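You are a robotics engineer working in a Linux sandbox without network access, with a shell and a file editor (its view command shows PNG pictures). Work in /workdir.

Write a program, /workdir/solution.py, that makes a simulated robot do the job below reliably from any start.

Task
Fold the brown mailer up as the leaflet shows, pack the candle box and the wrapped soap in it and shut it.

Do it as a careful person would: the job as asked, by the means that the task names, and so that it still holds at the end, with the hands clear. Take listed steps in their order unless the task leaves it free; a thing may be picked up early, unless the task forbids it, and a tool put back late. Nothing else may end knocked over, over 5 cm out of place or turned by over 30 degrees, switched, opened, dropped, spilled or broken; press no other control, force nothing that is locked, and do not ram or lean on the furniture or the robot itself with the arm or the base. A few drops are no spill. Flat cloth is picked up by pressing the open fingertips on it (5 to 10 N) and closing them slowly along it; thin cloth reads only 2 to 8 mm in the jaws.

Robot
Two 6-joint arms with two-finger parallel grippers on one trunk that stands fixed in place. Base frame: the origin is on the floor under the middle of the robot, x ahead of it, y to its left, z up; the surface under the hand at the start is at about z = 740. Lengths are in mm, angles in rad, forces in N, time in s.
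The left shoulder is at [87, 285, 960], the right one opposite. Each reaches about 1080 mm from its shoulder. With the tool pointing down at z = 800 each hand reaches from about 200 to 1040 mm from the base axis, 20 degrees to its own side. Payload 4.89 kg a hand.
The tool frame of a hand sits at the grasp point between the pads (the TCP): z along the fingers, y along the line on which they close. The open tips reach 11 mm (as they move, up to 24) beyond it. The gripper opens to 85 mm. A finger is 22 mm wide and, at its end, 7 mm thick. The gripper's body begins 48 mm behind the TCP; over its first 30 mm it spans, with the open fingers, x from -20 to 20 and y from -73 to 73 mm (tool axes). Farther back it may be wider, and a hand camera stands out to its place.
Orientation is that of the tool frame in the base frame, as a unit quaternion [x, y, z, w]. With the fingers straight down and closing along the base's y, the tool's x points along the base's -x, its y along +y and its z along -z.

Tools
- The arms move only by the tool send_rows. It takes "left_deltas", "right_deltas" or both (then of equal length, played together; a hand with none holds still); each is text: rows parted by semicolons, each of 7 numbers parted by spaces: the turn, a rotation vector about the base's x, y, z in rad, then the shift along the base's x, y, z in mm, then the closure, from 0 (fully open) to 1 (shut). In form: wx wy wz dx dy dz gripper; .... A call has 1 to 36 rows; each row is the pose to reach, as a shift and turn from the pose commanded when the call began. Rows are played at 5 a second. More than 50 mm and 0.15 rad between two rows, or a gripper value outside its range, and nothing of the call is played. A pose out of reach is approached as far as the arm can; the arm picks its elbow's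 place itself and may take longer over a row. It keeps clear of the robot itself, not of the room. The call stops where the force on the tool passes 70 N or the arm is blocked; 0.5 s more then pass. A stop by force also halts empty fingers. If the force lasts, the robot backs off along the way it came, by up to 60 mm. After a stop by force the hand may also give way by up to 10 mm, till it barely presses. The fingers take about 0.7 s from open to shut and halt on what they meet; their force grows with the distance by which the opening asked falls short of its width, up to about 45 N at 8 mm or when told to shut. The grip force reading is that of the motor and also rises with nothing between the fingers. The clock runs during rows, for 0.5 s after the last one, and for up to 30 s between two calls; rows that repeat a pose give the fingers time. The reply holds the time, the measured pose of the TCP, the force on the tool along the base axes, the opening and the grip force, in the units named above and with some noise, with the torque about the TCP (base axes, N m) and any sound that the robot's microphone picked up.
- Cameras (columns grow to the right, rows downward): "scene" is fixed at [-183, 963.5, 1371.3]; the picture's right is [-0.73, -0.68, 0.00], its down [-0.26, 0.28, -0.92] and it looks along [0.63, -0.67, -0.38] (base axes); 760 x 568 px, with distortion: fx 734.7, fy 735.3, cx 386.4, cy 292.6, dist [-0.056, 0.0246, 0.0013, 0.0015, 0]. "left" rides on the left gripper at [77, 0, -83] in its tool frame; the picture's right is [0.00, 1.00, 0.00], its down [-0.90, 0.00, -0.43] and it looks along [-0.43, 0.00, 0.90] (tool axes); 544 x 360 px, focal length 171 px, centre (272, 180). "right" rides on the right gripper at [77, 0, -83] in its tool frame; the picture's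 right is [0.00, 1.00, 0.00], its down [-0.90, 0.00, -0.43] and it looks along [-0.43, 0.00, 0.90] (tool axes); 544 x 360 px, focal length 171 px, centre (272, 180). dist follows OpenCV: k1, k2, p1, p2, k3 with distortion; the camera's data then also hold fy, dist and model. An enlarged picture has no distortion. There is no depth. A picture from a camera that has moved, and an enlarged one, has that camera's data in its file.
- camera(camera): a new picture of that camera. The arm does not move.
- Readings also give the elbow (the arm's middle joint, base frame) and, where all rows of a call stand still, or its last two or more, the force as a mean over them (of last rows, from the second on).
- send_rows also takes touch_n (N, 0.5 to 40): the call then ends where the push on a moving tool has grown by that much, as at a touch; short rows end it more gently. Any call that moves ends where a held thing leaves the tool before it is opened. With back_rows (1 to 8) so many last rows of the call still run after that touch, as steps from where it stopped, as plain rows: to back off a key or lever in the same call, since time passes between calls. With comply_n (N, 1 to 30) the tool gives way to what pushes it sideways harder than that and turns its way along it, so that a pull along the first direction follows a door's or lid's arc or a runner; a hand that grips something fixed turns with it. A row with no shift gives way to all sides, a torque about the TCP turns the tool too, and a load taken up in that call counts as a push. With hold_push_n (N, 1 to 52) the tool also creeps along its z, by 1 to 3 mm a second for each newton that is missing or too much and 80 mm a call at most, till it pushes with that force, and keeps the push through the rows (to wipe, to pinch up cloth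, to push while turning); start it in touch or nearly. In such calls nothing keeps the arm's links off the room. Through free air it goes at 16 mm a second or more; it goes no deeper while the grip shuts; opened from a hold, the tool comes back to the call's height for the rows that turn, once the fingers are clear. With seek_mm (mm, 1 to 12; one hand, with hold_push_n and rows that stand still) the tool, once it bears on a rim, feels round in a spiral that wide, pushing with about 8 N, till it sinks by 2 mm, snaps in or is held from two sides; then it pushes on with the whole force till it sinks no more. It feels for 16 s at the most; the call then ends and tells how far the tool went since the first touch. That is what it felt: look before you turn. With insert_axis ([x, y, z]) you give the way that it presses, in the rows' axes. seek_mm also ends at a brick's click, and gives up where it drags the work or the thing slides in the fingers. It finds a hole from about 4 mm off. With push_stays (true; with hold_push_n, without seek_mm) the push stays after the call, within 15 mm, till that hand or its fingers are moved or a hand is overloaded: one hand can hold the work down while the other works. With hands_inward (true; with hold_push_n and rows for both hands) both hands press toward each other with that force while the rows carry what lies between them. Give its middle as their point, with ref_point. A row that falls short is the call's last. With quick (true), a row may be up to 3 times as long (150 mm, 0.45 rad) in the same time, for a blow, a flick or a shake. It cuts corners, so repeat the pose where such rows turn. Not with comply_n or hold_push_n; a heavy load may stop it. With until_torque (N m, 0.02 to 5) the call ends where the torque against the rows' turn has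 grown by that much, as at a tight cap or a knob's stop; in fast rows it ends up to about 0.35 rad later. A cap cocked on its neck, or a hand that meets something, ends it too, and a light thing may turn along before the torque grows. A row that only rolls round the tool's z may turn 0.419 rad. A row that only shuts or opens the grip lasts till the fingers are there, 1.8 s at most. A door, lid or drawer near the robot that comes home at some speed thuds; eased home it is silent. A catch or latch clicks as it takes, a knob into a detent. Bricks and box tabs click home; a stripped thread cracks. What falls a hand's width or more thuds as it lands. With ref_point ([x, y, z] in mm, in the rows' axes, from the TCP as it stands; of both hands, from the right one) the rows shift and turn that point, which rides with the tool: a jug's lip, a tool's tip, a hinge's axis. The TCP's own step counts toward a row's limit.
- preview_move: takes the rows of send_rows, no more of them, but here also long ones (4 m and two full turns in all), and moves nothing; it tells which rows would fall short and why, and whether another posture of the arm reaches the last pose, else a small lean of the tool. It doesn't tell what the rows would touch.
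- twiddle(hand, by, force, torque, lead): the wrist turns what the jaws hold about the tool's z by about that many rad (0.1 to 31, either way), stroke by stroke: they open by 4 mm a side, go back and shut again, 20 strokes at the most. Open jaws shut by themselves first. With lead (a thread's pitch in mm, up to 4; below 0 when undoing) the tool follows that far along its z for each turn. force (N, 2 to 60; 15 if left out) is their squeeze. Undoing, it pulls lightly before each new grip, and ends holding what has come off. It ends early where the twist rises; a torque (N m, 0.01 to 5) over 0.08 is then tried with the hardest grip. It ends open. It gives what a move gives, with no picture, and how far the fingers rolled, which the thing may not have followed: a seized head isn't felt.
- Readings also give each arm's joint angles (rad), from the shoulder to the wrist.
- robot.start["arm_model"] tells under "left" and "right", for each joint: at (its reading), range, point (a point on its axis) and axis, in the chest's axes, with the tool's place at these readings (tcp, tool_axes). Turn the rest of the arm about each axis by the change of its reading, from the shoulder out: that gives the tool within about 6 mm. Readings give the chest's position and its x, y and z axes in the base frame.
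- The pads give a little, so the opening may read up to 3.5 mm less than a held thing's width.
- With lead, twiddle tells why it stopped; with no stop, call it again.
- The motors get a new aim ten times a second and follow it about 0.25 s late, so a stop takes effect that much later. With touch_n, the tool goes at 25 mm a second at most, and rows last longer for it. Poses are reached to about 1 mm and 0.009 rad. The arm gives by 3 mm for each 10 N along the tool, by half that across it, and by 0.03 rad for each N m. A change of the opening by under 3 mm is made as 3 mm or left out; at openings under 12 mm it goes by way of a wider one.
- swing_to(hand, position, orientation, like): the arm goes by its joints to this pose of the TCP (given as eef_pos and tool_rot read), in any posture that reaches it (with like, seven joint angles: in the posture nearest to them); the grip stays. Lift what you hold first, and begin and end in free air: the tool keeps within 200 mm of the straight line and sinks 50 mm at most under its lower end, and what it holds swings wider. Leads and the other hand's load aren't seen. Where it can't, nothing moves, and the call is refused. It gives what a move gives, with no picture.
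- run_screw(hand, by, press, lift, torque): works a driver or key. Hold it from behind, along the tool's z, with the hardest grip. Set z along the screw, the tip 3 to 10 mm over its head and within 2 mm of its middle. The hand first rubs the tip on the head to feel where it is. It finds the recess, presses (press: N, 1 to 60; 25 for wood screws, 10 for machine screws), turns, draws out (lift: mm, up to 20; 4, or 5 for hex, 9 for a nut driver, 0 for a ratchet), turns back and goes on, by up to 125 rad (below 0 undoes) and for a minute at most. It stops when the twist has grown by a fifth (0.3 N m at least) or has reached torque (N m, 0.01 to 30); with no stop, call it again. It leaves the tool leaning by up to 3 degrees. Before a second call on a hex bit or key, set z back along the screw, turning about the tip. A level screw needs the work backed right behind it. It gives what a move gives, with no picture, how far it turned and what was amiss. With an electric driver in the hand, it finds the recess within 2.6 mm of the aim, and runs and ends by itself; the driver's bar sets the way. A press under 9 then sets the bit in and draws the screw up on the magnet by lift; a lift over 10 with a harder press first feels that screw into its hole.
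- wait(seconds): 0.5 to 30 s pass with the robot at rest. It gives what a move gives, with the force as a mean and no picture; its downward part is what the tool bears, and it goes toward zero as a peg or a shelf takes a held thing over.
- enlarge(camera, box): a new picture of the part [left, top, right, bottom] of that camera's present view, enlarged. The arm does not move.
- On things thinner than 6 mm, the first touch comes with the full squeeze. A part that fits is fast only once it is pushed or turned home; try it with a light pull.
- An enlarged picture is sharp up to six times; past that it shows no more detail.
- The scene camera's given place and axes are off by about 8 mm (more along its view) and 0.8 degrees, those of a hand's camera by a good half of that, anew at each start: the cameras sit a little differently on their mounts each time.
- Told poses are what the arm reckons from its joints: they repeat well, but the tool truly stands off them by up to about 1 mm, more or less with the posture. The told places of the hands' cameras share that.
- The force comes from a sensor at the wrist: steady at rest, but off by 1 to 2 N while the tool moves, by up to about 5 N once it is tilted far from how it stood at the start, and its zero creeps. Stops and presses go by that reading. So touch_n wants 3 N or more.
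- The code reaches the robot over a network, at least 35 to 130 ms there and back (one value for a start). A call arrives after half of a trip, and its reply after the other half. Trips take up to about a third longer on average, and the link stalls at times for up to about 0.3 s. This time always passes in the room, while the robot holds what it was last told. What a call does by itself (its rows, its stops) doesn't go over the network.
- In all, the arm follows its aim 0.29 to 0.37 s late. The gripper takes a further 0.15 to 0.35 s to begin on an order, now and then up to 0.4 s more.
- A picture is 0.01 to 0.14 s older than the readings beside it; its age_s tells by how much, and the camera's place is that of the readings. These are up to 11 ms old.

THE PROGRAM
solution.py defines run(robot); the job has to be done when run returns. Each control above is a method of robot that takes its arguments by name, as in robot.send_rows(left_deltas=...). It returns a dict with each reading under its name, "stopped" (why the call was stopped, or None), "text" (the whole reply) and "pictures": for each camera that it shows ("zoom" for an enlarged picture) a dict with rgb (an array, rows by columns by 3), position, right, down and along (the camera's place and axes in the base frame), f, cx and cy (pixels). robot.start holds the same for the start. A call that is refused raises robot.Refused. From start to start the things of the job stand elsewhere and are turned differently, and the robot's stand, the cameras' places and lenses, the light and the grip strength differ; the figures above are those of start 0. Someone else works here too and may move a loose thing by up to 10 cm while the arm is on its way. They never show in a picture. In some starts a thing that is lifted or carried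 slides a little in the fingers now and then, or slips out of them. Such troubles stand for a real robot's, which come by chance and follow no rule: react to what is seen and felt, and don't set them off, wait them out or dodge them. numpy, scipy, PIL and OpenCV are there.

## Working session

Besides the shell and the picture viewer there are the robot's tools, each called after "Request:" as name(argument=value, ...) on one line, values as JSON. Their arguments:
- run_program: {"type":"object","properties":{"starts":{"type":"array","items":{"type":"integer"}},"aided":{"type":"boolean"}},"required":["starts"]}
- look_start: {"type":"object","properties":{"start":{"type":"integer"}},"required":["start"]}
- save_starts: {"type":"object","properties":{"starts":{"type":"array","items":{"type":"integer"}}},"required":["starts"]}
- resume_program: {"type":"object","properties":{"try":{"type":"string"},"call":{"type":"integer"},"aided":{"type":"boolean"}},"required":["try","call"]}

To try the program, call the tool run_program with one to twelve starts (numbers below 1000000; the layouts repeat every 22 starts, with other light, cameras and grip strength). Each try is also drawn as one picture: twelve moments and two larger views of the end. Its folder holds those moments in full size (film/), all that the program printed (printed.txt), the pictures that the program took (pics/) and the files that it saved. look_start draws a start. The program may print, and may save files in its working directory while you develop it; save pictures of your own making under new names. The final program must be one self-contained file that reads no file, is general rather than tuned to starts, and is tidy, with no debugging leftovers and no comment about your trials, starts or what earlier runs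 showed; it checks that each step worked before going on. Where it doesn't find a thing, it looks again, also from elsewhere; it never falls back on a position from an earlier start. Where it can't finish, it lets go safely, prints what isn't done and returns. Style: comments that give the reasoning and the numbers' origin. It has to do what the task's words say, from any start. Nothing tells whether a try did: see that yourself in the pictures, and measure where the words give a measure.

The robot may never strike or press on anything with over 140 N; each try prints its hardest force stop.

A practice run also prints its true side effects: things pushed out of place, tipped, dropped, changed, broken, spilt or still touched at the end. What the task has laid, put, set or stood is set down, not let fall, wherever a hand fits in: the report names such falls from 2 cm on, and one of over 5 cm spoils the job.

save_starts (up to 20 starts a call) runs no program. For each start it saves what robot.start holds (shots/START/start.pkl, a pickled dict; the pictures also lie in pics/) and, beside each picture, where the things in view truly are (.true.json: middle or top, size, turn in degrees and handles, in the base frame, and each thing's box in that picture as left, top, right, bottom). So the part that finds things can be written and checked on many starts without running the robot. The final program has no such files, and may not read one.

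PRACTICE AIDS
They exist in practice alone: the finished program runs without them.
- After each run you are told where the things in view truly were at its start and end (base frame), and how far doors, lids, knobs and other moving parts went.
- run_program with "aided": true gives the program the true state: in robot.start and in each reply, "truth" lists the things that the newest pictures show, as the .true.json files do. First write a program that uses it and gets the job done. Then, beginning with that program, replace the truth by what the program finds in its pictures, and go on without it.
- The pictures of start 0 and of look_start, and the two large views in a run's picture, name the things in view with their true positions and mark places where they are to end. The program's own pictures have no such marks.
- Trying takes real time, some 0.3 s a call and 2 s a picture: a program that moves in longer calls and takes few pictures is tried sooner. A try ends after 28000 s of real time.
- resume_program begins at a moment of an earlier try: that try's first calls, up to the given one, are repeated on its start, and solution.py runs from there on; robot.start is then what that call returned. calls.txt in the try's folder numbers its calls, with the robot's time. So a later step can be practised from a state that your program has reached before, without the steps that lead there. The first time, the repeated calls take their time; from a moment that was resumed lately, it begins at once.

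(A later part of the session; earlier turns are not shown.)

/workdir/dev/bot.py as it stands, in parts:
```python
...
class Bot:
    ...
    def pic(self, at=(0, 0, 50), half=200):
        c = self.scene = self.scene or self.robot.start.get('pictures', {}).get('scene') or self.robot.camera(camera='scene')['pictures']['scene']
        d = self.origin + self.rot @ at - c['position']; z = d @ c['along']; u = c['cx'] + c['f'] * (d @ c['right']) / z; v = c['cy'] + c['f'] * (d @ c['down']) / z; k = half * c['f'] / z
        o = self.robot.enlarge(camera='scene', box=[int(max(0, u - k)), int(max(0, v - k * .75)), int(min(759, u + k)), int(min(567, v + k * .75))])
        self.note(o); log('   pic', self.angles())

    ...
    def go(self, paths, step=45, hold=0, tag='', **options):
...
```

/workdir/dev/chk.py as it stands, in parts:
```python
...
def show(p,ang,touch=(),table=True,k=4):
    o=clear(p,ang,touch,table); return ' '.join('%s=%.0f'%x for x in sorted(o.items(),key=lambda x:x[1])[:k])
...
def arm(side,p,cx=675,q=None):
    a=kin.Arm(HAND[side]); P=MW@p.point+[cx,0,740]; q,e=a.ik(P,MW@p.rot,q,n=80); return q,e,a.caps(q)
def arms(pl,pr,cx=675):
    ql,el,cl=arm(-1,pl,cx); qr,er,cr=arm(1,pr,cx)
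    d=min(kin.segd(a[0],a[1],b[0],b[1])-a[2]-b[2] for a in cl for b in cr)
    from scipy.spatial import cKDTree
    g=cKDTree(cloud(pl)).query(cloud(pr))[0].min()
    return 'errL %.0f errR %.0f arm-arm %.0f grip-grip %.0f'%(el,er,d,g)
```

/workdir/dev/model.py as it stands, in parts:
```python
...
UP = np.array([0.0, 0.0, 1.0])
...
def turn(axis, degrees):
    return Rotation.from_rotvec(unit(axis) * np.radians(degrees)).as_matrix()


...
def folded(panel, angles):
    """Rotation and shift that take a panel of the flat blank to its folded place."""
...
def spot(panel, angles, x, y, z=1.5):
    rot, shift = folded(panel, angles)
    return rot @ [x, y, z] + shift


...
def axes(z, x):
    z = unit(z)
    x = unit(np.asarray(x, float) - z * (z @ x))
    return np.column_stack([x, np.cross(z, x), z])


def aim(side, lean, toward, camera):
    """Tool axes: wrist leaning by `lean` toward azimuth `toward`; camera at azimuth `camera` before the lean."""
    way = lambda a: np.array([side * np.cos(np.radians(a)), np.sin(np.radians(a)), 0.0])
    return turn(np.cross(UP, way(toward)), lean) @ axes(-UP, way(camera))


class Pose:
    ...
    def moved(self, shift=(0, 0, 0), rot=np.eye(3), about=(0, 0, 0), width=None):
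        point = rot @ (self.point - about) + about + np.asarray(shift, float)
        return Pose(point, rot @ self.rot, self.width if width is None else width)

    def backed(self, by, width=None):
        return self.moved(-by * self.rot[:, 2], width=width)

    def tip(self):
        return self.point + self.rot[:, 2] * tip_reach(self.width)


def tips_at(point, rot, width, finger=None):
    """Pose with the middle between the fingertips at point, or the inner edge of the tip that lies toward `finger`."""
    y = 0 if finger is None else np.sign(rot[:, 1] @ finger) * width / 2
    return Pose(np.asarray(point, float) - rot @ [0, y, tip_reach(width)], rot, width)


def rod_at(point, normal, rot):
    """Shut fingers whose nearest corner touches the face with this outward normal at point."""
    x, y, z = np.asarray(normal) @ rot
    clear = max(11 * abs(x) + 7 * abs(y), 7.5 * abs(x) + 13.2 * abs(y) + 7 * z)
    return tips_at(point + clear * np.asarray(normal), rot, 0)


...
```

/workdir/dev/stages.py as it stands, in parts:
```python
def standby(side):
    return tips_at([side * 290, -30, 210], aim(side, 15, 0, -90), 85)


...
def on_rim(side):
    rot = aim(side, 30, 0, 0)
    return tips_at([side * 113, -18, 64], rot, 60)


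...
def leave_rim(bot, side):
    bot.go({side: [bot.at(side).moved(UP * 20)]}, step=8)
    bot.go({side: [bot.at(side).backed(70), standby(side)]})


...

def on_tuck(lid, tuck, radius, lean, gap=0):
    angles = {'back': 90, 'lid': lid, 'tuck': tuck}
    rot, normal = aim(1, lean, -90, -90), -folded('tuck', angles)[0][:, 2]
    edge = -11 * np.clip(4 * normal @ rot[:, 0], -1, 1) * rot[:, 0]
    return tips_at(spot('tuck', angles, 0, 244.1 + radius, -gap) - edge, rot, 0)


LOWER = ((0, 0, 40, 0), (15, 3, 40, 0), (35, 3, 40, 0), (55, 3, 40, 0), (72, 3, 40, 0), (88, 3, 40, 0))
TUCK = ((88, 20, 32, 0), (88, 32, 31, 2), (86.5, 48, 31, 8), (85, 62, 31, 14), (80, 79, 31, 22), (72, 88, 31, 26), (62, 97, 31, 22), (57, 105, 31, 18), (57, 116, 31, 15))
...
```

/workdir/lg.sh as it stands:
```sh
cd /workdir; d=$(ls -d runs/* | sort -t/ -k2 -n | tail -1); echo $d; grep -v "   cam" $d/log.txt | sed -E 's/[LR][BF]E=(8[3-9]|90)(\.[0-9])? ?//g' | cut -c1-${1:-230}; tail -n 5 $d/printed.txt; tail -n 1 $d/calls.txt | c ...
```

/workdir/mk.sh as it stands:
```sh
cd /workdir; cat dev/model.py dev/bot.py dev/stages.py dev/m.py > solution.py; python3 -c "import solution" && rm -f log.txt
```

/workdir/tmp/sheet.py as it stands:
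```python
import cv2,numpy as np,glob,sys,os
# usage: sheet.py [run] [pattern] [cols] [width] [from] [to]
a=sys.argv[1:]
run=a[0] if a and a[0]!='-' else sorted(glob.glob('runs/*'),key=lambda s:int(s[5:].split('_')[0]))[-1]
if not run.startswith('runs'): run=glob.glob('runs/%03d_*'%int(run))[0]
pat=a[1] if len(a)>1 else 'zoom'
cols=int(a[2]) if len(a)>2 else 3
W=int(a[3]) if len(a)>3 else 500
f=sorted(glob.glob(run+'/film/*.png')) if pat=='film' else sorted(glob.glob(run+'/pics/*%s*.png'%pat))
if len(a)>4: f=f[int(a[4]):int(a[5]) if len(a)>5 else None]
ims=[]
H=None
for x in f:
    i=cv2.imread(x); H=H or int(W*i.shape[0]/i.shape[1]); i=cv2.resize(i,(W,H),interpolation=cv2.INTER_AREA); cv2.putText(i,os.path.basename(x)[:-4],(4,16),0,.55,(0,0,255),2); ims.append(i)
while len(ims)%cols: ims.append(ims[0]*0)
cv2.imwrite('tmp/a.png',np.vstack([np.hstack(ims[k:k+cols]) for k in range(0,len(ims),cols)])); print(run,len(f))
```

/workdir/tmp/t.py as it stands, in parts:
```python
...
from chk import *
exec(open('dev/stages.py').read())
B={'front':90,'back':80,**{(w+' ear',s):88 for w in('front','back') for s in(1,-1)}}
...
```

View /workdir/tmp/a.png

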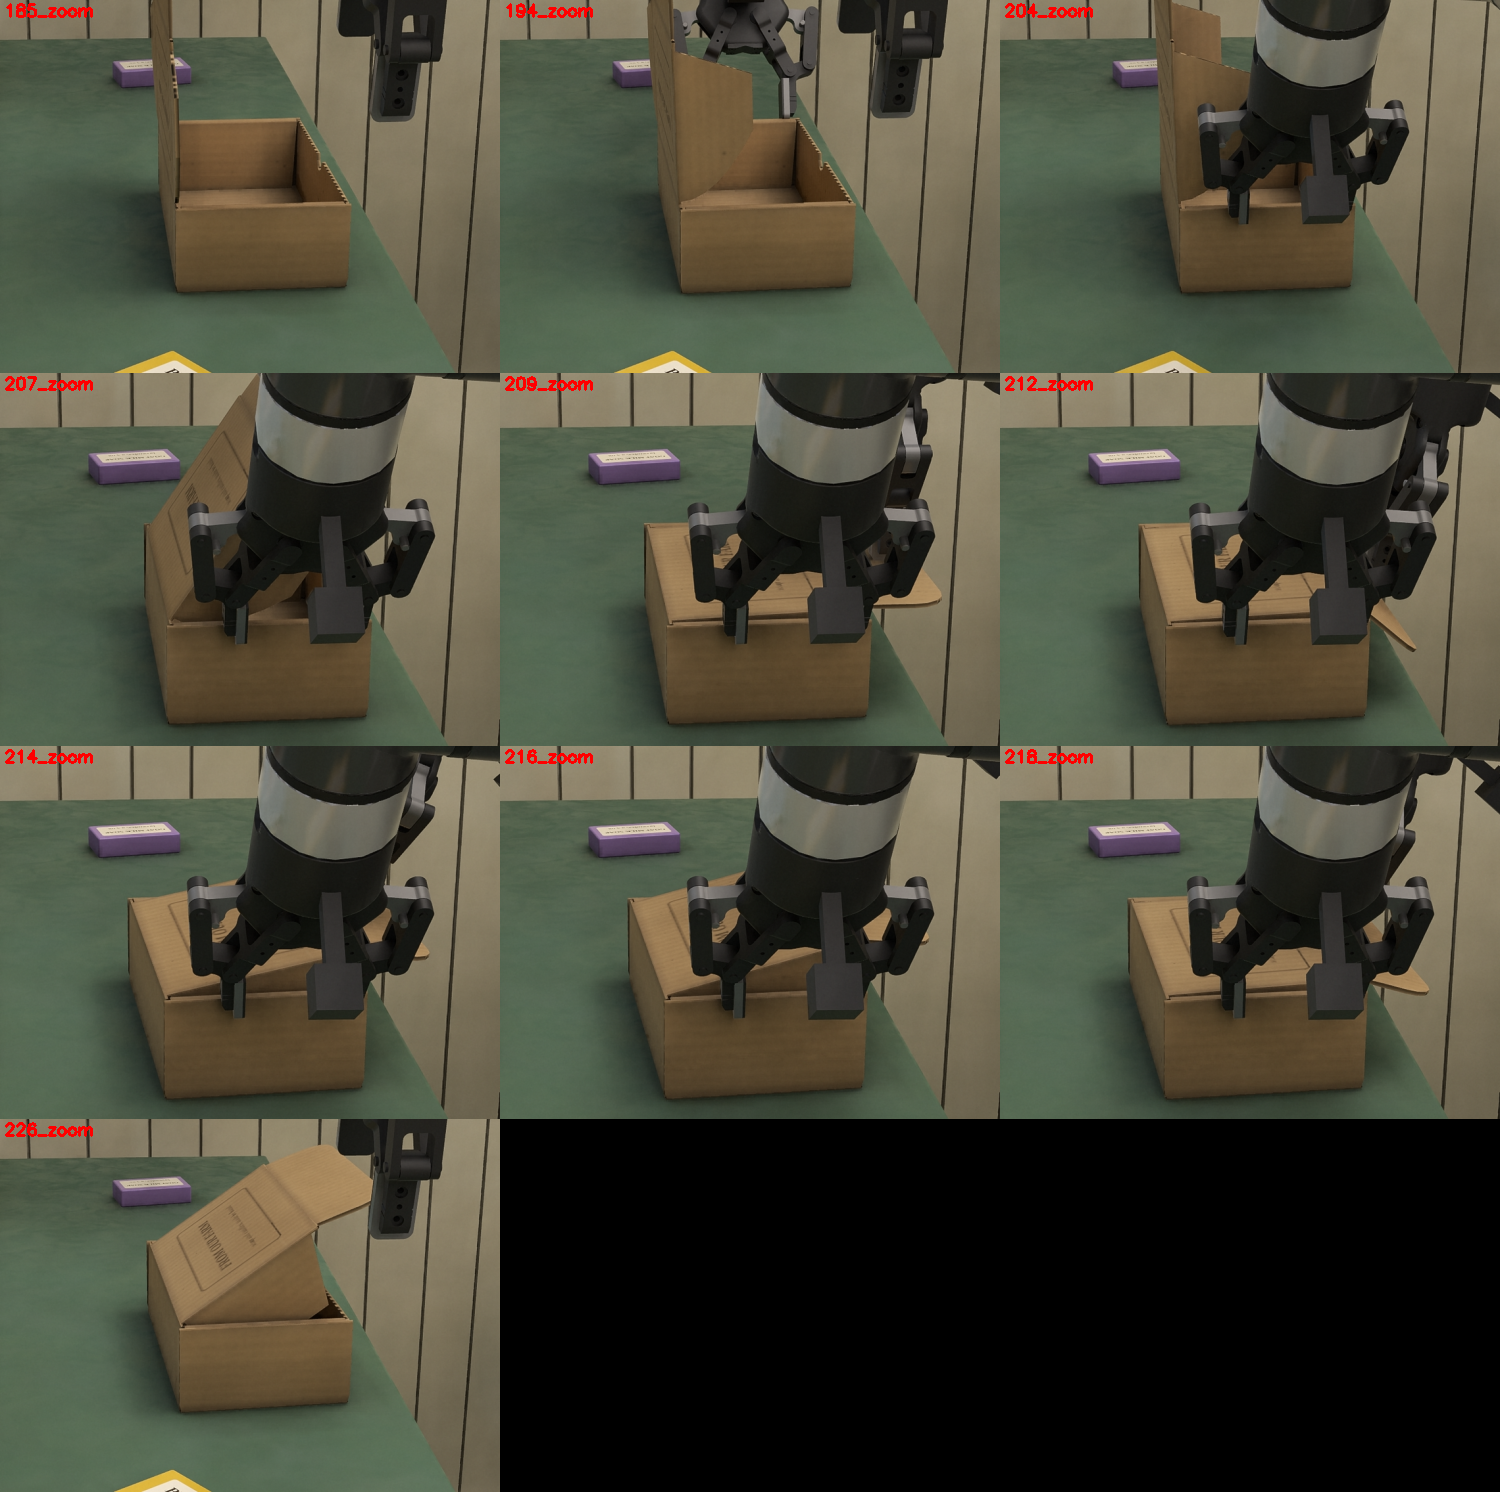

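```bash
cd /workdir; awk '$2>405 && $2<412' runs/043_start2/calls.txt; python3 - <<'E'
s=open('dev/stages.py').read()
a=s.index('LOWER = ('); 
s=s[:a]+'''def pinch_tuck(side, tuck, width):
    angles = {'back': 90, 'lid': np.interp(tuck, (0, 25), (0, -8)), 'tuck': tuck}
    rot, _ = folded('tuck', angles)
    return tips_at(spot('tuck', angles, side * 20, 244.1 + 17), axes(-rot[:, 1], [side, 0, 0]), width)


def crease_tuck(bot, side):
    start = pinch_tuck(side, 0, 50)
    bot.go({side: [start.backed(55).moved((side * 120, -20, 0)), start.backed(55), start]}, tag='over')
    bot.go({side: [pinch_tuck(side, 0, 0)]}, hold=5, tag='pinch')
    bot.go({side: [pinch_tuck(side, a, 0) for a in np.linspace(0, 80, 11)]}, hold=1, tag='80')
    bot.go({side: [pinch_tuck(side, a, 0) for a in np.linspace(80, 40, 5)]}, tag='40')
    bot.go({side: [pinch_tuck(side, 40, 40)]}, hold=3)
    bot.go({side: [pinch_tuck(side, 40, 40).backed(60)]}, tag='off')


def on_lid(angle, gap=0):
    angles = {'back': 90, 'lid': angle}
    return rod_at(spot('lid', angles, 0, 225, -gap), -folded('lid', angles)[0][:, 2], aim(1, 0, -90, -90))


OVER = ((0, 40, 36, 0), (4, 55, 36, 0), (4, 75, 36, 0), (2, 95, 34, 0), (0, 115, 33, 8), (0, 130, 33, 15))
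LOWER = ((0, 110, 33, 8), (3, 85, 34, 0), (15, 82, 33, 0), (30, 80, 32, 10), (45, 80, 31, 15), (60, 80, 31, 20), (76, 80, 31, 22))
TUCK = ((66, 84, 31, 22), (56, 92, 31, 20), (53, 105, 31, 18), (54, 119, 31, 15))
ENTER = ((62, 113, 31, 15), (67, 110, 31, 15), (72, 106, 31, 15))


def shut(bot, side):
    start = on_tuck(*OVER[0], 18)
    bot.go({side: [start.moved((0, -20, 45)), start]}, tag='behind')
    for part in (OVER[:3], OVER[3:], LOWER[:2], LOWER[2:], TUCK[:2], TUCK[2:], ENTER):
        bot.go({side: [on_tuck(*k) for k in part]}, step=6, hold=1, tag='%d/%d' % part[-1][:2])
    bot.pic((0, 0, 80), 170)
    off = on_tuck(*ENTER[-1]).moved((0, -12, 4))
    bot.go({side: [off, off.moved(UP * 70), on_lid(65, 10)]}, step=15, tag='off')
    bot.go({side: [on_lid(a) for a in (70, 80, 88)]}, step=6, tag='88')
    bot.go({side: [on_lid(93)]}, step=3, hold=5, tag='93')
    bot.go({side: [on_lid(75, 30), standby(side)]}, step=20, tag='up')
'''
open('dev/stages.py','w').write(s)
E
cat > tmp/c.py <<'E'
import sys; sys.path.insert(0,'/workdir/dev')
from chk import *
exec(open('/workdir/dev/stages.py').read())
T={'back':90,'front':90}
for s in (1,-1):
    for n in ('front ear','back ear','outer','top','inner','wing'): T[n,s]=90
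q=None
for a in (0,20,40,60,80,100):
    A={**T,'lid':np.interp(a,(0,25),(0,-8)),'tuck':a}
    p=pinch_tuck(1,a,0); q,e,c=arm(1,p,565,q); print(a,p.tip(),show(p,A,['tuck']),arms(on_rim(-1),p,565),q,c[3][0],c[4][0])
for k in OVER+LOWER+TUCK+ENTER:
    A={**T,'lid':k[0],'tuck':k[1]}
    p=on_tuck(*k); print(k,p.tip(),show(p,A,['tuck']))
E
python3 tmp/c.py
```

```text
156 406.8 s send_rows
157 406.9 s enlarge
158 409.7 s send_rows
0 [ 20.   61.5 201.1] tuck(pad)=-2 tuck=4 lid=17 wingR=69 errL 0 errR 0 arm-arm 174 grip-grip 134 [ 0.4  0.5  1.4  1.9  1.6 -1.2] [ 489.6  -81.1 1207.4] [ 626.5  -20.  1257.3]
20 [ 20.   70.9 199.9] tuck(pad)=-1 tuck=4 lid=17 wingR=69 errL 0 errR 0 arm-arm 167 grip-grip 124 [ 0.5  0.4  1.6  2.2  1.7 -1.1] [ 441.5  -84.2 1166.9] [ 561.4  -20.  1247.3]
40 [ 20.   69.2 197.4] tuck(pad)=-1 tuck=4 lid=16 wingR=68 errL 0 errR 0 arm-arm 152 grip-grip 109 [ 0.5  0.4  1.8  2.7  1.8 -1.1] [ 378.5  -84.9 1091.6] [ 466.6  -20.  1205.5]
60 [ 20.   64.8 193.4] tuck(pad)=-1 tuck=4 lid=16 wingR=67 errL 0 errR 0 arm-arm 135 grip-grip 91 [ 0.6  0.5  2.   3.3  2.  -1.2] [334.5 -76.6 987.9] [ 380.6  -20.  1128. ]
80 [ 20.   62.  188.2] tuck(pad)=-1 tuck=4 lid=16 wingR=62 errL 0 errR 0 arm-arm 121 grip-grip 75 [ 0.6  0.7  2.   3.9  2.2 -1.3] [328.6 -53.4 871.5] [ 326.2  -20.  1025.9]
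100 [ 20.   61.2 182.3] tuck(pad)=-1 tuck=4 lid=14 wingR=56 errL 0 errR 0 arm-arm 114 grip-grip 73 [ 0.7  1.   1.8  4.4  2.2 -1.6] [365.3 -15.9 763.4] [310.1 -20.  911.4]
(0, 40, 36, 0) [ -0.   50.5 212.6] tuck(pad)=-0 tuck=26 lid=29 wingR=93
(4, 55, 36, 0) [ -0.   34.1 203.6] tuck(pad)=-0 lid=21 tuck=31 wingR=90
(4, 75, 36, 0) [ -0.   26.5 192.1] tuck(pad)=-0 lid=16 tuck=36 wingR=88
(2, 95, 34, 0) [  0.   18.  181.4] tuck(pad)=-1 lid=27 tuck=36 wingR=86
(0, 115, 33, 8) [  0.   20.1 170. ] tuck(pad)=0 lid=29 tuck=35 wingR=82
(0, 130, 33, 15) [  0.   24.6 161.2] tuck(pad)=0 lid=25 tuck=33 wingR=78
(0, 110, 33, 8) [  0.   20.9 172.9] tuck(pad)=-0 lid=28 tuck=36 wingR=84
(3, 85, 34, 0) [ -0.   22.8 186.6] tuck(pad)=-0 lid=20 tuck=37 wingR=87
(15, 82, 33, 0) [  0.   -7.8 177.5] tuck(pad)=-1 lid=26 tuck=36 wingR=87
(30, 80, 32, 10) [  0.  -36.5 157.2] tuck(pad)=-1 lid=27 tuck=36 wingR=86
(45, 80, 31, 15) [  0.  -60.1 129.6] tuck(pad)=-0 lid=28 tuck=34 front=63
(60, 80, 31, 20) [  0.  -73.7  97.7] tuck(pad)=0 lid=26 tuck=31 front=35
(76, 80, 31, 22) [  0.  -78.9  61.5] tuck(pad)=0 front=6 lid=22 tuck=23
(66, 84, 31, 22) [  0.  -74.9  82.8] tuck(pad)=0 front=22 lid=24 tuck=27
(56, 92, 31, 20) [  0.  -65.9 102. ] tuck(pad)=0 lid=24 tuck=27 front=37
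(53, 105, 31, 18) [  0.  -57.6 104.8] tuck(pad)=-0 lid=20 tuck=20 front=38
(54, 119, 31, 15) [  0.  -51.3 101.3] tuck(pad)=-0 lid=12 tuck=12 front=34
(62, 113, 31, 15) [  0.  -59.1  86.9] tuck(pad)=0 lid=11 tuck=12 front=21
(67, 110, 31, 15) [  0.  -62.5  77.4] tuck(pad)=0 lid=10 tuck=11 front=13
(72, 106, 31, 15) [  0.  -65.6  67.5] tuck(pad)=0 front=4 lid=10 tuck=11
```

```bash
cd /workdir; sed -i 's/np.linspace(0, 80, 11)/np.linspace(0, 74, 11)/; s/np.linspace(80, 40, 5)/np.linspace(74, 40, 5)/' dev/stages.py
cat > dev/m.py <<'E'


def run(robot):
    bot = Bot(robot); bot.origin, bot.rot = np.array([563.5, 2, 740]), turn(UP, -89)
    crease_tuck(bot, 1)
    shut(bot, 1)
    leave_rim(bot, -1); bot.pic(); robot.wait(seconds=20); bot.pic()
E
sh mk.sh
```

```text
(no output)
```

Request:
resume_program(try="043_start2", call=157, aided=true)

```text
start 2: the program ran to its end; ended at 485 s after 25 calls; force stops 0; side effects: none; picture: runs/044_start2/film.png
truly, at the start (base frame, mm): brown mailer middle [634.0, -88.0, 741.0], turned -100.0 degrees; candle box middle [610.0, 306.0, 749.0], turned 125.0 degrees; brown mailer inside top [638.0, -89.0, 743.0], turned -100.0 degrees; wrapped soap middle [623.0, -494.0, 750.0], turned 11.0 degrees; brown mailer left front ear middle [567.0, 59.0, 741.0], turned to -0.0 degrees (shut 90.0, open 0.0); brown mailer right inner wall middle [597.0, -294.0, 741.0], turned to 0.0 degrees (shut 90.0, open 0.0); brown mailer right wall top middle [603.0, -260.0, 741.0], turned to 0.0 degrees (shut 90.0, open 0.0); brown mailer right front ear middle [520.0, -202.0, 741.0], turned to -0.0 degrees (shut 90.0, open 0.0); brown mailer right outer wall middle [609.0, -226.0, 741.0], turned to 0.0 degrees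 (shut 90.0, open 0.0); brown mailer left wall top middle [665.0, 84.0, 741.0], turned to 0.0 degrees (shut 90.0, open 0.0); brown mailer left outer wall middle [658.0, 50.0, 741.0], turned to 0.0 degrees (shut 90.0, open 0.0); brown mailer left inner wall middle [671.0, 118.0, 741.0], turned to 0.0 degrees (shut 90.0, open 0.0); brown mailer front wall middle [542.0, -72.0, 741.0], turned to 0.0 degrees (shut 90.0, open 0.0); brown mailer right back ear middle [701.0, -234.0, 741.0], turned to 0.0 degrees (shut 90.0, open 0.0); brown mailer left back ear middle [747.0, 26.0, 741.0], turned to 0.0 degrees (shut 90.0, open 0.0); brown mailer back wall middle [726.0, -104.0, 741.0], turned to -0.0 degrees (shut 90.0, open 0.0)
truly, at the end (base frame, mm): brown mailer middle [566.0, 0.0, 741.0], turned -88.0 degrees; candle box middle [611.0, 306.0, 749.0], turned 126.0 degrees; brown mailer inside top [570.0, 0.0, 743.0], turned -88.0 degrees; wrapped soap middle [623.0, -494.0, 750.0], turned 11.0 degrees; brown mailer right lid wing middle [567.0, -97.0, 821.0], turned to 90.2 degrees (shut 90.0, open 0.0); brown mailer left lid wing middle [560.0, 96.0, 821.0], turned to 90.8 degrees (shut 90.0, open 0.0); brown mailer right wall top middle [570.0, -105.0, 804.0], turned to 93.5 degrees (shut 90.0, open 0.0); brown mailer left wall top middle [562.0, 105.0, 804.0], turned to 93.7 degrees (shut 90.0, open 0.0); brown mailer right outer wall middle [570.0, -109.0, 773.0], turned to 89.6 degrees (shut 90.0, open 0.0); brown mailer left outer wall middle [562.0, 108.0, 773.0], turned to 89.6 degrees (shut 90.0, open 0.0); brown mailer right inner wall middle [570.0, -102.0, 773.0], turned to 85.8 degrees (shut 90.0, open 0.0); brown mailer tuck flap middle [502.0, -3.0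, 875.0], turned to 35.9 degrees (shut 90.0, open 0.0); brown mailer lid middle [578.0, 0.0, 840.0], turned to 52.9 degrees (shut 90.0, open 0.0); brown mailer front wall middle [505.0, -3.0, 773.0], turned to 90.3 degrees (shut 90.0, open 0.0); brown mailer back wall middle [627.0, 2.0, 773.0], turned to 91.0 degrees (shut 90.0, open 0.0)
truly, parts that move: brown mailer left front ear turns from 90 (shut) to 0 (open) degrees: -0 at the start, -0 to -0 on the way, -0 at the end; brown mailer right inner wall turns from 90 (shut) to 0 (open) degrees: 0 at the start, 0 to 85.8 on the way, 85.8 at the end; brown mailer right wall top turns from 90 (shut) to 0 (open) degrees: 0 at the start, 0 to 93.6 on the way, 93.5 at the end; brown mailer right front ear turns from 90 (shut) to 0 (open) degrees: -0 at the start, -0 to 90 on the way, 89.5 at the end; brown mailer right outer wall turns from 90 (shut) to 0 (open) degrees: 0 at the start, 0 to 90.4 on the way, 89.6 at the end; brown mailer left wall top turns from 90 (shut) to 0 (open) degrees: 0 at the start, 0 to 94.9 on the way, 93.7 at the end; brown mailer left outer wall turns from 90 (shut) to 0 (open) degrees: 0 at the start, 0 to 90.4 on the way, 89.6 at the end; brown mailer left inner wall turns from 90 (shut) to 0 (open) degrees: 0 at the start, 0 to 85.6 on the way, 85.6 at the end
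```

```bash
cd /workdir; sed -i 's|cut -c1-\${1:-230}|sed -E "s/[LR](IW=8[5-7]\|OW=(89\|90)\|WT=9[34]\|LW=9[01])(\\\\.[0-9])? ?//g" \| cut -c1-${1:-230}|' lg.sh; sh lg.sh; python3 tmp/sheet.py - zoom 4 400
```

```text
runs/044_start2
over      411 r[ 20.  62. 202.] F[0. 0. 1.] T[-6.  2.  3.] w50 g0 (32)  M[563   2 742] -89 t0 BW=89.2 FW=89.9 
pinch     413 r[ 20.  62. 200.] F[1. 0. 0.] T[-2.  1. 18.] w3 g40 (31)  M[563   2 742] -89 t0 BW=89.3 FW=89.9 
80        416 r[ 20.  62. 191.] F[ 1. -1.  3.] T[-22.  -2.  51.] w3 g40 (31)  M[564   2 742] -88 t0 BW=87.1 FW=89.9 L=-3 TF=71.6
40        418 r[ 20.  69. 198.] F[-1. -1.  3.] T[  2. -25.  15.] w3 g41 (31)  M[564   2 741] -88 t0 BW=87.6 FW=89.9 L=-3.7 TF=38.5
off       421 r[ 20.  37. 248.] F[-0.  1. -0.] T[-5. -4. -4.] w40 g0 (30)  M[564   2 741] -89 t0 BW=89 FW=89.9 TF=35.1
behind    424 r[  0.  64. 224.] F[-0.  0.  1.] T[-1.  0.  1.] w0 g37 (31)  M[564   2 742] -89 t0 BW=89.1 FW=89.9 TF=35.1
4/75      428 r[  0.  27. 193.] F[1. 1. 5.] T[-13.  -3.   1.] w0 g36 (30)  M[564   1 741] -89 t0 BW=91.2 FW=89.9 L=12.1 TF=44.8
0/130     430 r[ -0.  24. 177.] F[ 4. -8. 32.] T[  9. -13.  -1.] w0 g36 (32)  M[564   1 741] -89 t0 BW=85.3 FW=89.9 L=21.7 TF=90.3
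3/85      432 r[  0.  23. 187.] F[-1. -1.  3.] T[2. 3. 2.] w0 g36 (33)  M[564   1 741] -89 t0 BW=90.2 FW=89.9 L=15.2 TF=57.6
76/80     440 r[  0. -79.  62.] F[-0. -2.  2.] T[-5. -1.  3.] w0 g36 (33)  M[564   1 741] -88 t0 BW=91.1 FW=89.9 L=83.1 TF=54.7
56/92     442 r[ -0. -67. 103.] F[-0. -3.  2.] T[-3. -3.  1.] w0 g36 (33)  M[564   1 741] -88 t0 BW=89.4 FW=89.9 L=67.9 TF=54.3
54/119    444 r[  0. -51. 102.] F[-0. -1.  2.] T[-6. -1.  3.] w0 g36 (32)  M[566   1 741] -88 t0 BW=89.3 FW=89.9 L=72.9 TF=46.5
72/106    446 r[  0. -65.  68.] F[1. 1. 4.] T[-4. -4.  3.] w0 g36 (32)  M[566   1 741] -88 t0 FW=89.9 L=86.4 TF=42.7
   pic M[566   1 741] -88 t0 BW=91.2 FW=89.9 L=86.4 TF=42.6
off       449 r[ -0. -23. 121.] F[ 0. -0.  1.] T[-1.  4.  1.] w0 g37 (32)  M[566   1 741] -88 t0 BW=90.9 FW=90 L=59.4 TF=44.4
88        452 r[ -0. -39.  70.] F[ 1. -0.  4.] T[-7.  3.  1.] w0 g36 (32)  M[566   1 741] -88 t0 BW=91.2 FW=90 L=86.4 TF=43.2
93        454 r[ -0. -39.  68.] F[ 3. -4. 19.] T[-25.  -4.   2.] w0 g36 (31)  M[566   1 741] -88 t0 BW=91.1 FW=90.1 L=87.4 TF=26.2
up        459 r[290. -29. 210.] F[-0.  0.  0.] T[-1. -5.  1.] w85 g0 (31)  M[566   1 741] -88 t0 BW=91.1 FW=90.3 L=53 TF=35.9
   pic M[566   0 741] -88 t0 BW=91 FW=90.3 L=52.9 TF=35.9
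   pic M[566   0 741] -88 t0 BW=91 FW=90.3 L=52.9 TF=35.9
182 485.1 s enlarge
runs/044_start2 4
```

View /workdir/tmp/a.png

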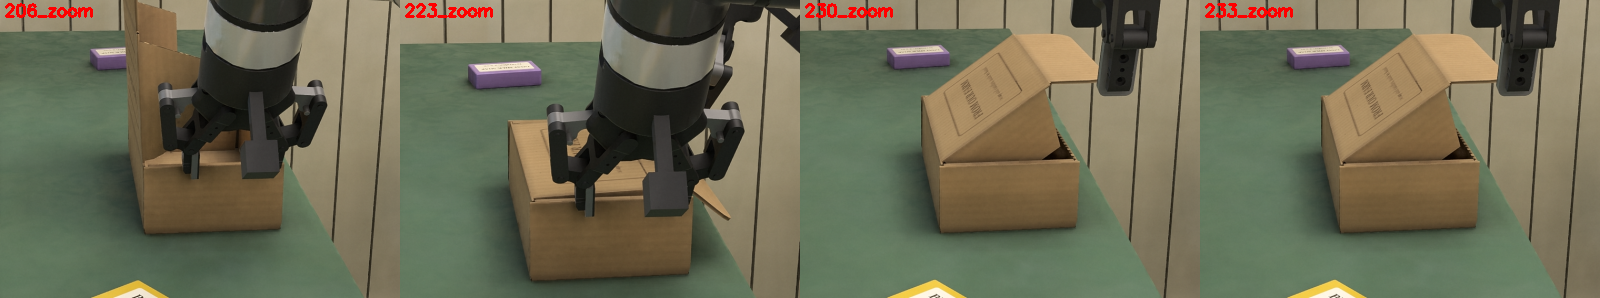

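```bash
cd /workdir; python3 - <<'E'
s=open('dev/stages.py').read()
a=s.index('def on_tuck('); b=s.index('def pinch_tuck')
s=s[:a]+s[b:]
a=s.index('def on_lid(')
s=s[:a]+'''def astride(side, lid, tuck, radius, width=54):
    angles = {'back': 90, 'lid': lid, 'tuck': tuck}
    rot, shift = folded('lid', angles)
    point = spot('tuck', angles, side * 15, 244.1 + radius, 0)
    slope = np.arcsin((point - shift) @ rot[:, 2] / width)
    chord = np.cos(slope) * rot[:, 1] + np.sin(slope) * rot[:, 2]
    return tips_at(point, axes(np.cross([1, 0, 0], chord), [side, 0, 0]), width, chord)


SHUT = (((0, 46, 40), (10, 46, 40), (22, 48, 40)), ((24, 60, 40), (26, 75, 39)), ((28, 90, 37), (31, 105, 35), (35, 117, 33)), ((45, 117, 33), (55, 117, 32)), ((62, 114, 32), (67, 110, 32), (71, 107, 32)))


def shut(bot, side):
    start = astride(side, *SHUT[0][0]).backed(15)
    bot.go({side: [start.backed(30).moved((0, -70, 50)), start.backed(30).moved(UP * 15), start]}, tag='behind')
    for part in SHUT:
        bot.go({side: [astride(side, *k) for k in part]}, step=6, hold=1, tag='%d/%d' % part[-1][:2])
    bot.pic((0, 0, 80), 170)
    down = lambda z: tips_at([side * 15, -45, z], aim(side, 0, 0, 0), 54)
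    bot.go({side: [down(92), down(72)]}, step=6, tag='down')
    bot.go({side: [down(62)]}, step=3, hold=6, tag='press')
    bot.go({side: [down(130), standby(side)]}, step=20, tag='up')
'''
s=s.replace("np.interp(tuck, (0, 25), (0, -8))","np.interp(tuck, (0, 30), (0, -14))")
s=s.replace("np.linspace(0, 74, 11)","np.linspace(0, 94, 13)").replace("np.linspace(74, 40, 5)","np.linspace(94, 50, 6)").replace("pinch_tuck(side, 40, 40)","pinch_tuck(side, 50, 40)")
open('dev/stages.py','w').write(s)
E
cat > tmp/c.py <<'E'
import sys; sys.path.insert(0,'/workdir/dev')
from chk import *
exec(open('/workdir/dev/stages.py').read())
T={'back':90,'front':90}
for s in (1,-1):
    for n in ('front ear','back ear','outer','top','inner','wing'): T[n,s]=90
for k in sum(SHUT,()):
    A={**T,'lid':k[0],'tuck':k[1]}
    p=astride(1,*k); print(k,p.tip(),p.rot[:,2],show(p,A,['tuck','lid']),arms(on_rim(-1),p,650))
E
python3 tmp/c.py; sh mk.sh
```

```text
(0, 46, 40) [ 15.   48.4 190.3] [ 0.  -0.8 -0.5] tuck(pad)=-0 lid(pad)=0 lid=35 tuck=35 errL 0 errR 670 arm-arm 199 grip-grip 124
(10, 46, 40) [ 15.   26.7 186.1] [ 0.  -0.7 -0.7] lid(pad)=-0 tuck(pad)=0 lid=35 tuck=35 errL 0 errR 712 arm-arm 188 grip-grip 119
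(22, 48, 40) [ 15.    1.9 175.4] [ 0.  -0.6 -0.8] lid(pad)=-0 tuck(pad)=0 lid=34 tuck=35 errL 0 errR 0 arm-arm 149 grip-grip 111
(24, 60, 40) [ 15.   -2.4 168. ] [ 0.  -0.4 -0.9] tuck(pad)=-0 lid(pad)=0 lid=32 tuck=33 errL 0 errR 0 arm-arm 143 grip-grip 104
(26, 75, 39) [ 15.   -3.9 157.6] [ 0.  -0.3 -1. ] lid(pad)=-0 tuck(pad)=-0 lid=30 tuck=32 errL 0 errR 0 arm-arm 137 grip-grip 98
(28, 90, 37) [ 15.   -2.2 146.4] [ 0.  -0.3 -1. ] tuck(pad)=-0 lid(pad)=0 lid=30 tuck=31 errL 0 errR 0 arm-arm 132 grip-grip 92
(31, 105, 35) [ 15.    0.1 134.7] [ 0.  -0.3 -1. ] tuck(pad)=-0 lid(pad)=0 tuck=21 lid=23 errL 0 errR 0 arm-arm 128 grip-grip 87
(35, 117, 33) [ 15.    1.5 125.1] [ 0.  -0.3 -0.9] tuck(pad)=-0 lid(pad)=0 tuck=12 lid=13 errL 0 errR 0 arm-arm 125 grip-grip 83
(45, 117, 33) [ 15.   -8.2 113.8] [ 0.  -0.2 -1. ] lid(pad)=-0 tuck(pad)=-0 tuck=12 lid=13 errL 0 errR 0 arm-arm 117 grip-grip 75
(55, 117, 32) [ 15.  -15.6 101.4] [ 0. -0. -1.] tuck(pad)=-0 lid(pad)=-0 tuck=12 lid=13 errL 0 errR 0 arm-arm 111 grip-grip 70
(62, 114, 32) [ 15.  -21.2  92.2] [ 0.   0.1 -1. ] lid(pad)=-0 tuck(pad)=0 tuck=13 lid=15 errL 0 errR 0 arm-arm 110 grip-grip 68
(67, 110, 32) [ 15.  -25.7  85.5] [ 0.   0.2 -1. ] lid(pad)=0 tuck(pad)=0 front=14 tuck=16 errL 0 errR 0 arm-arm 110 grip-grip 67
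(71, 107, 32) [ 15.  -28.7  79.7] [ 0.   0.3 -1. ] lid(pad)=-0 tuck(pad)=-0 front=5 tuck=18 errL 0 errR 0 arm-arm 111 grip-grip 67
```

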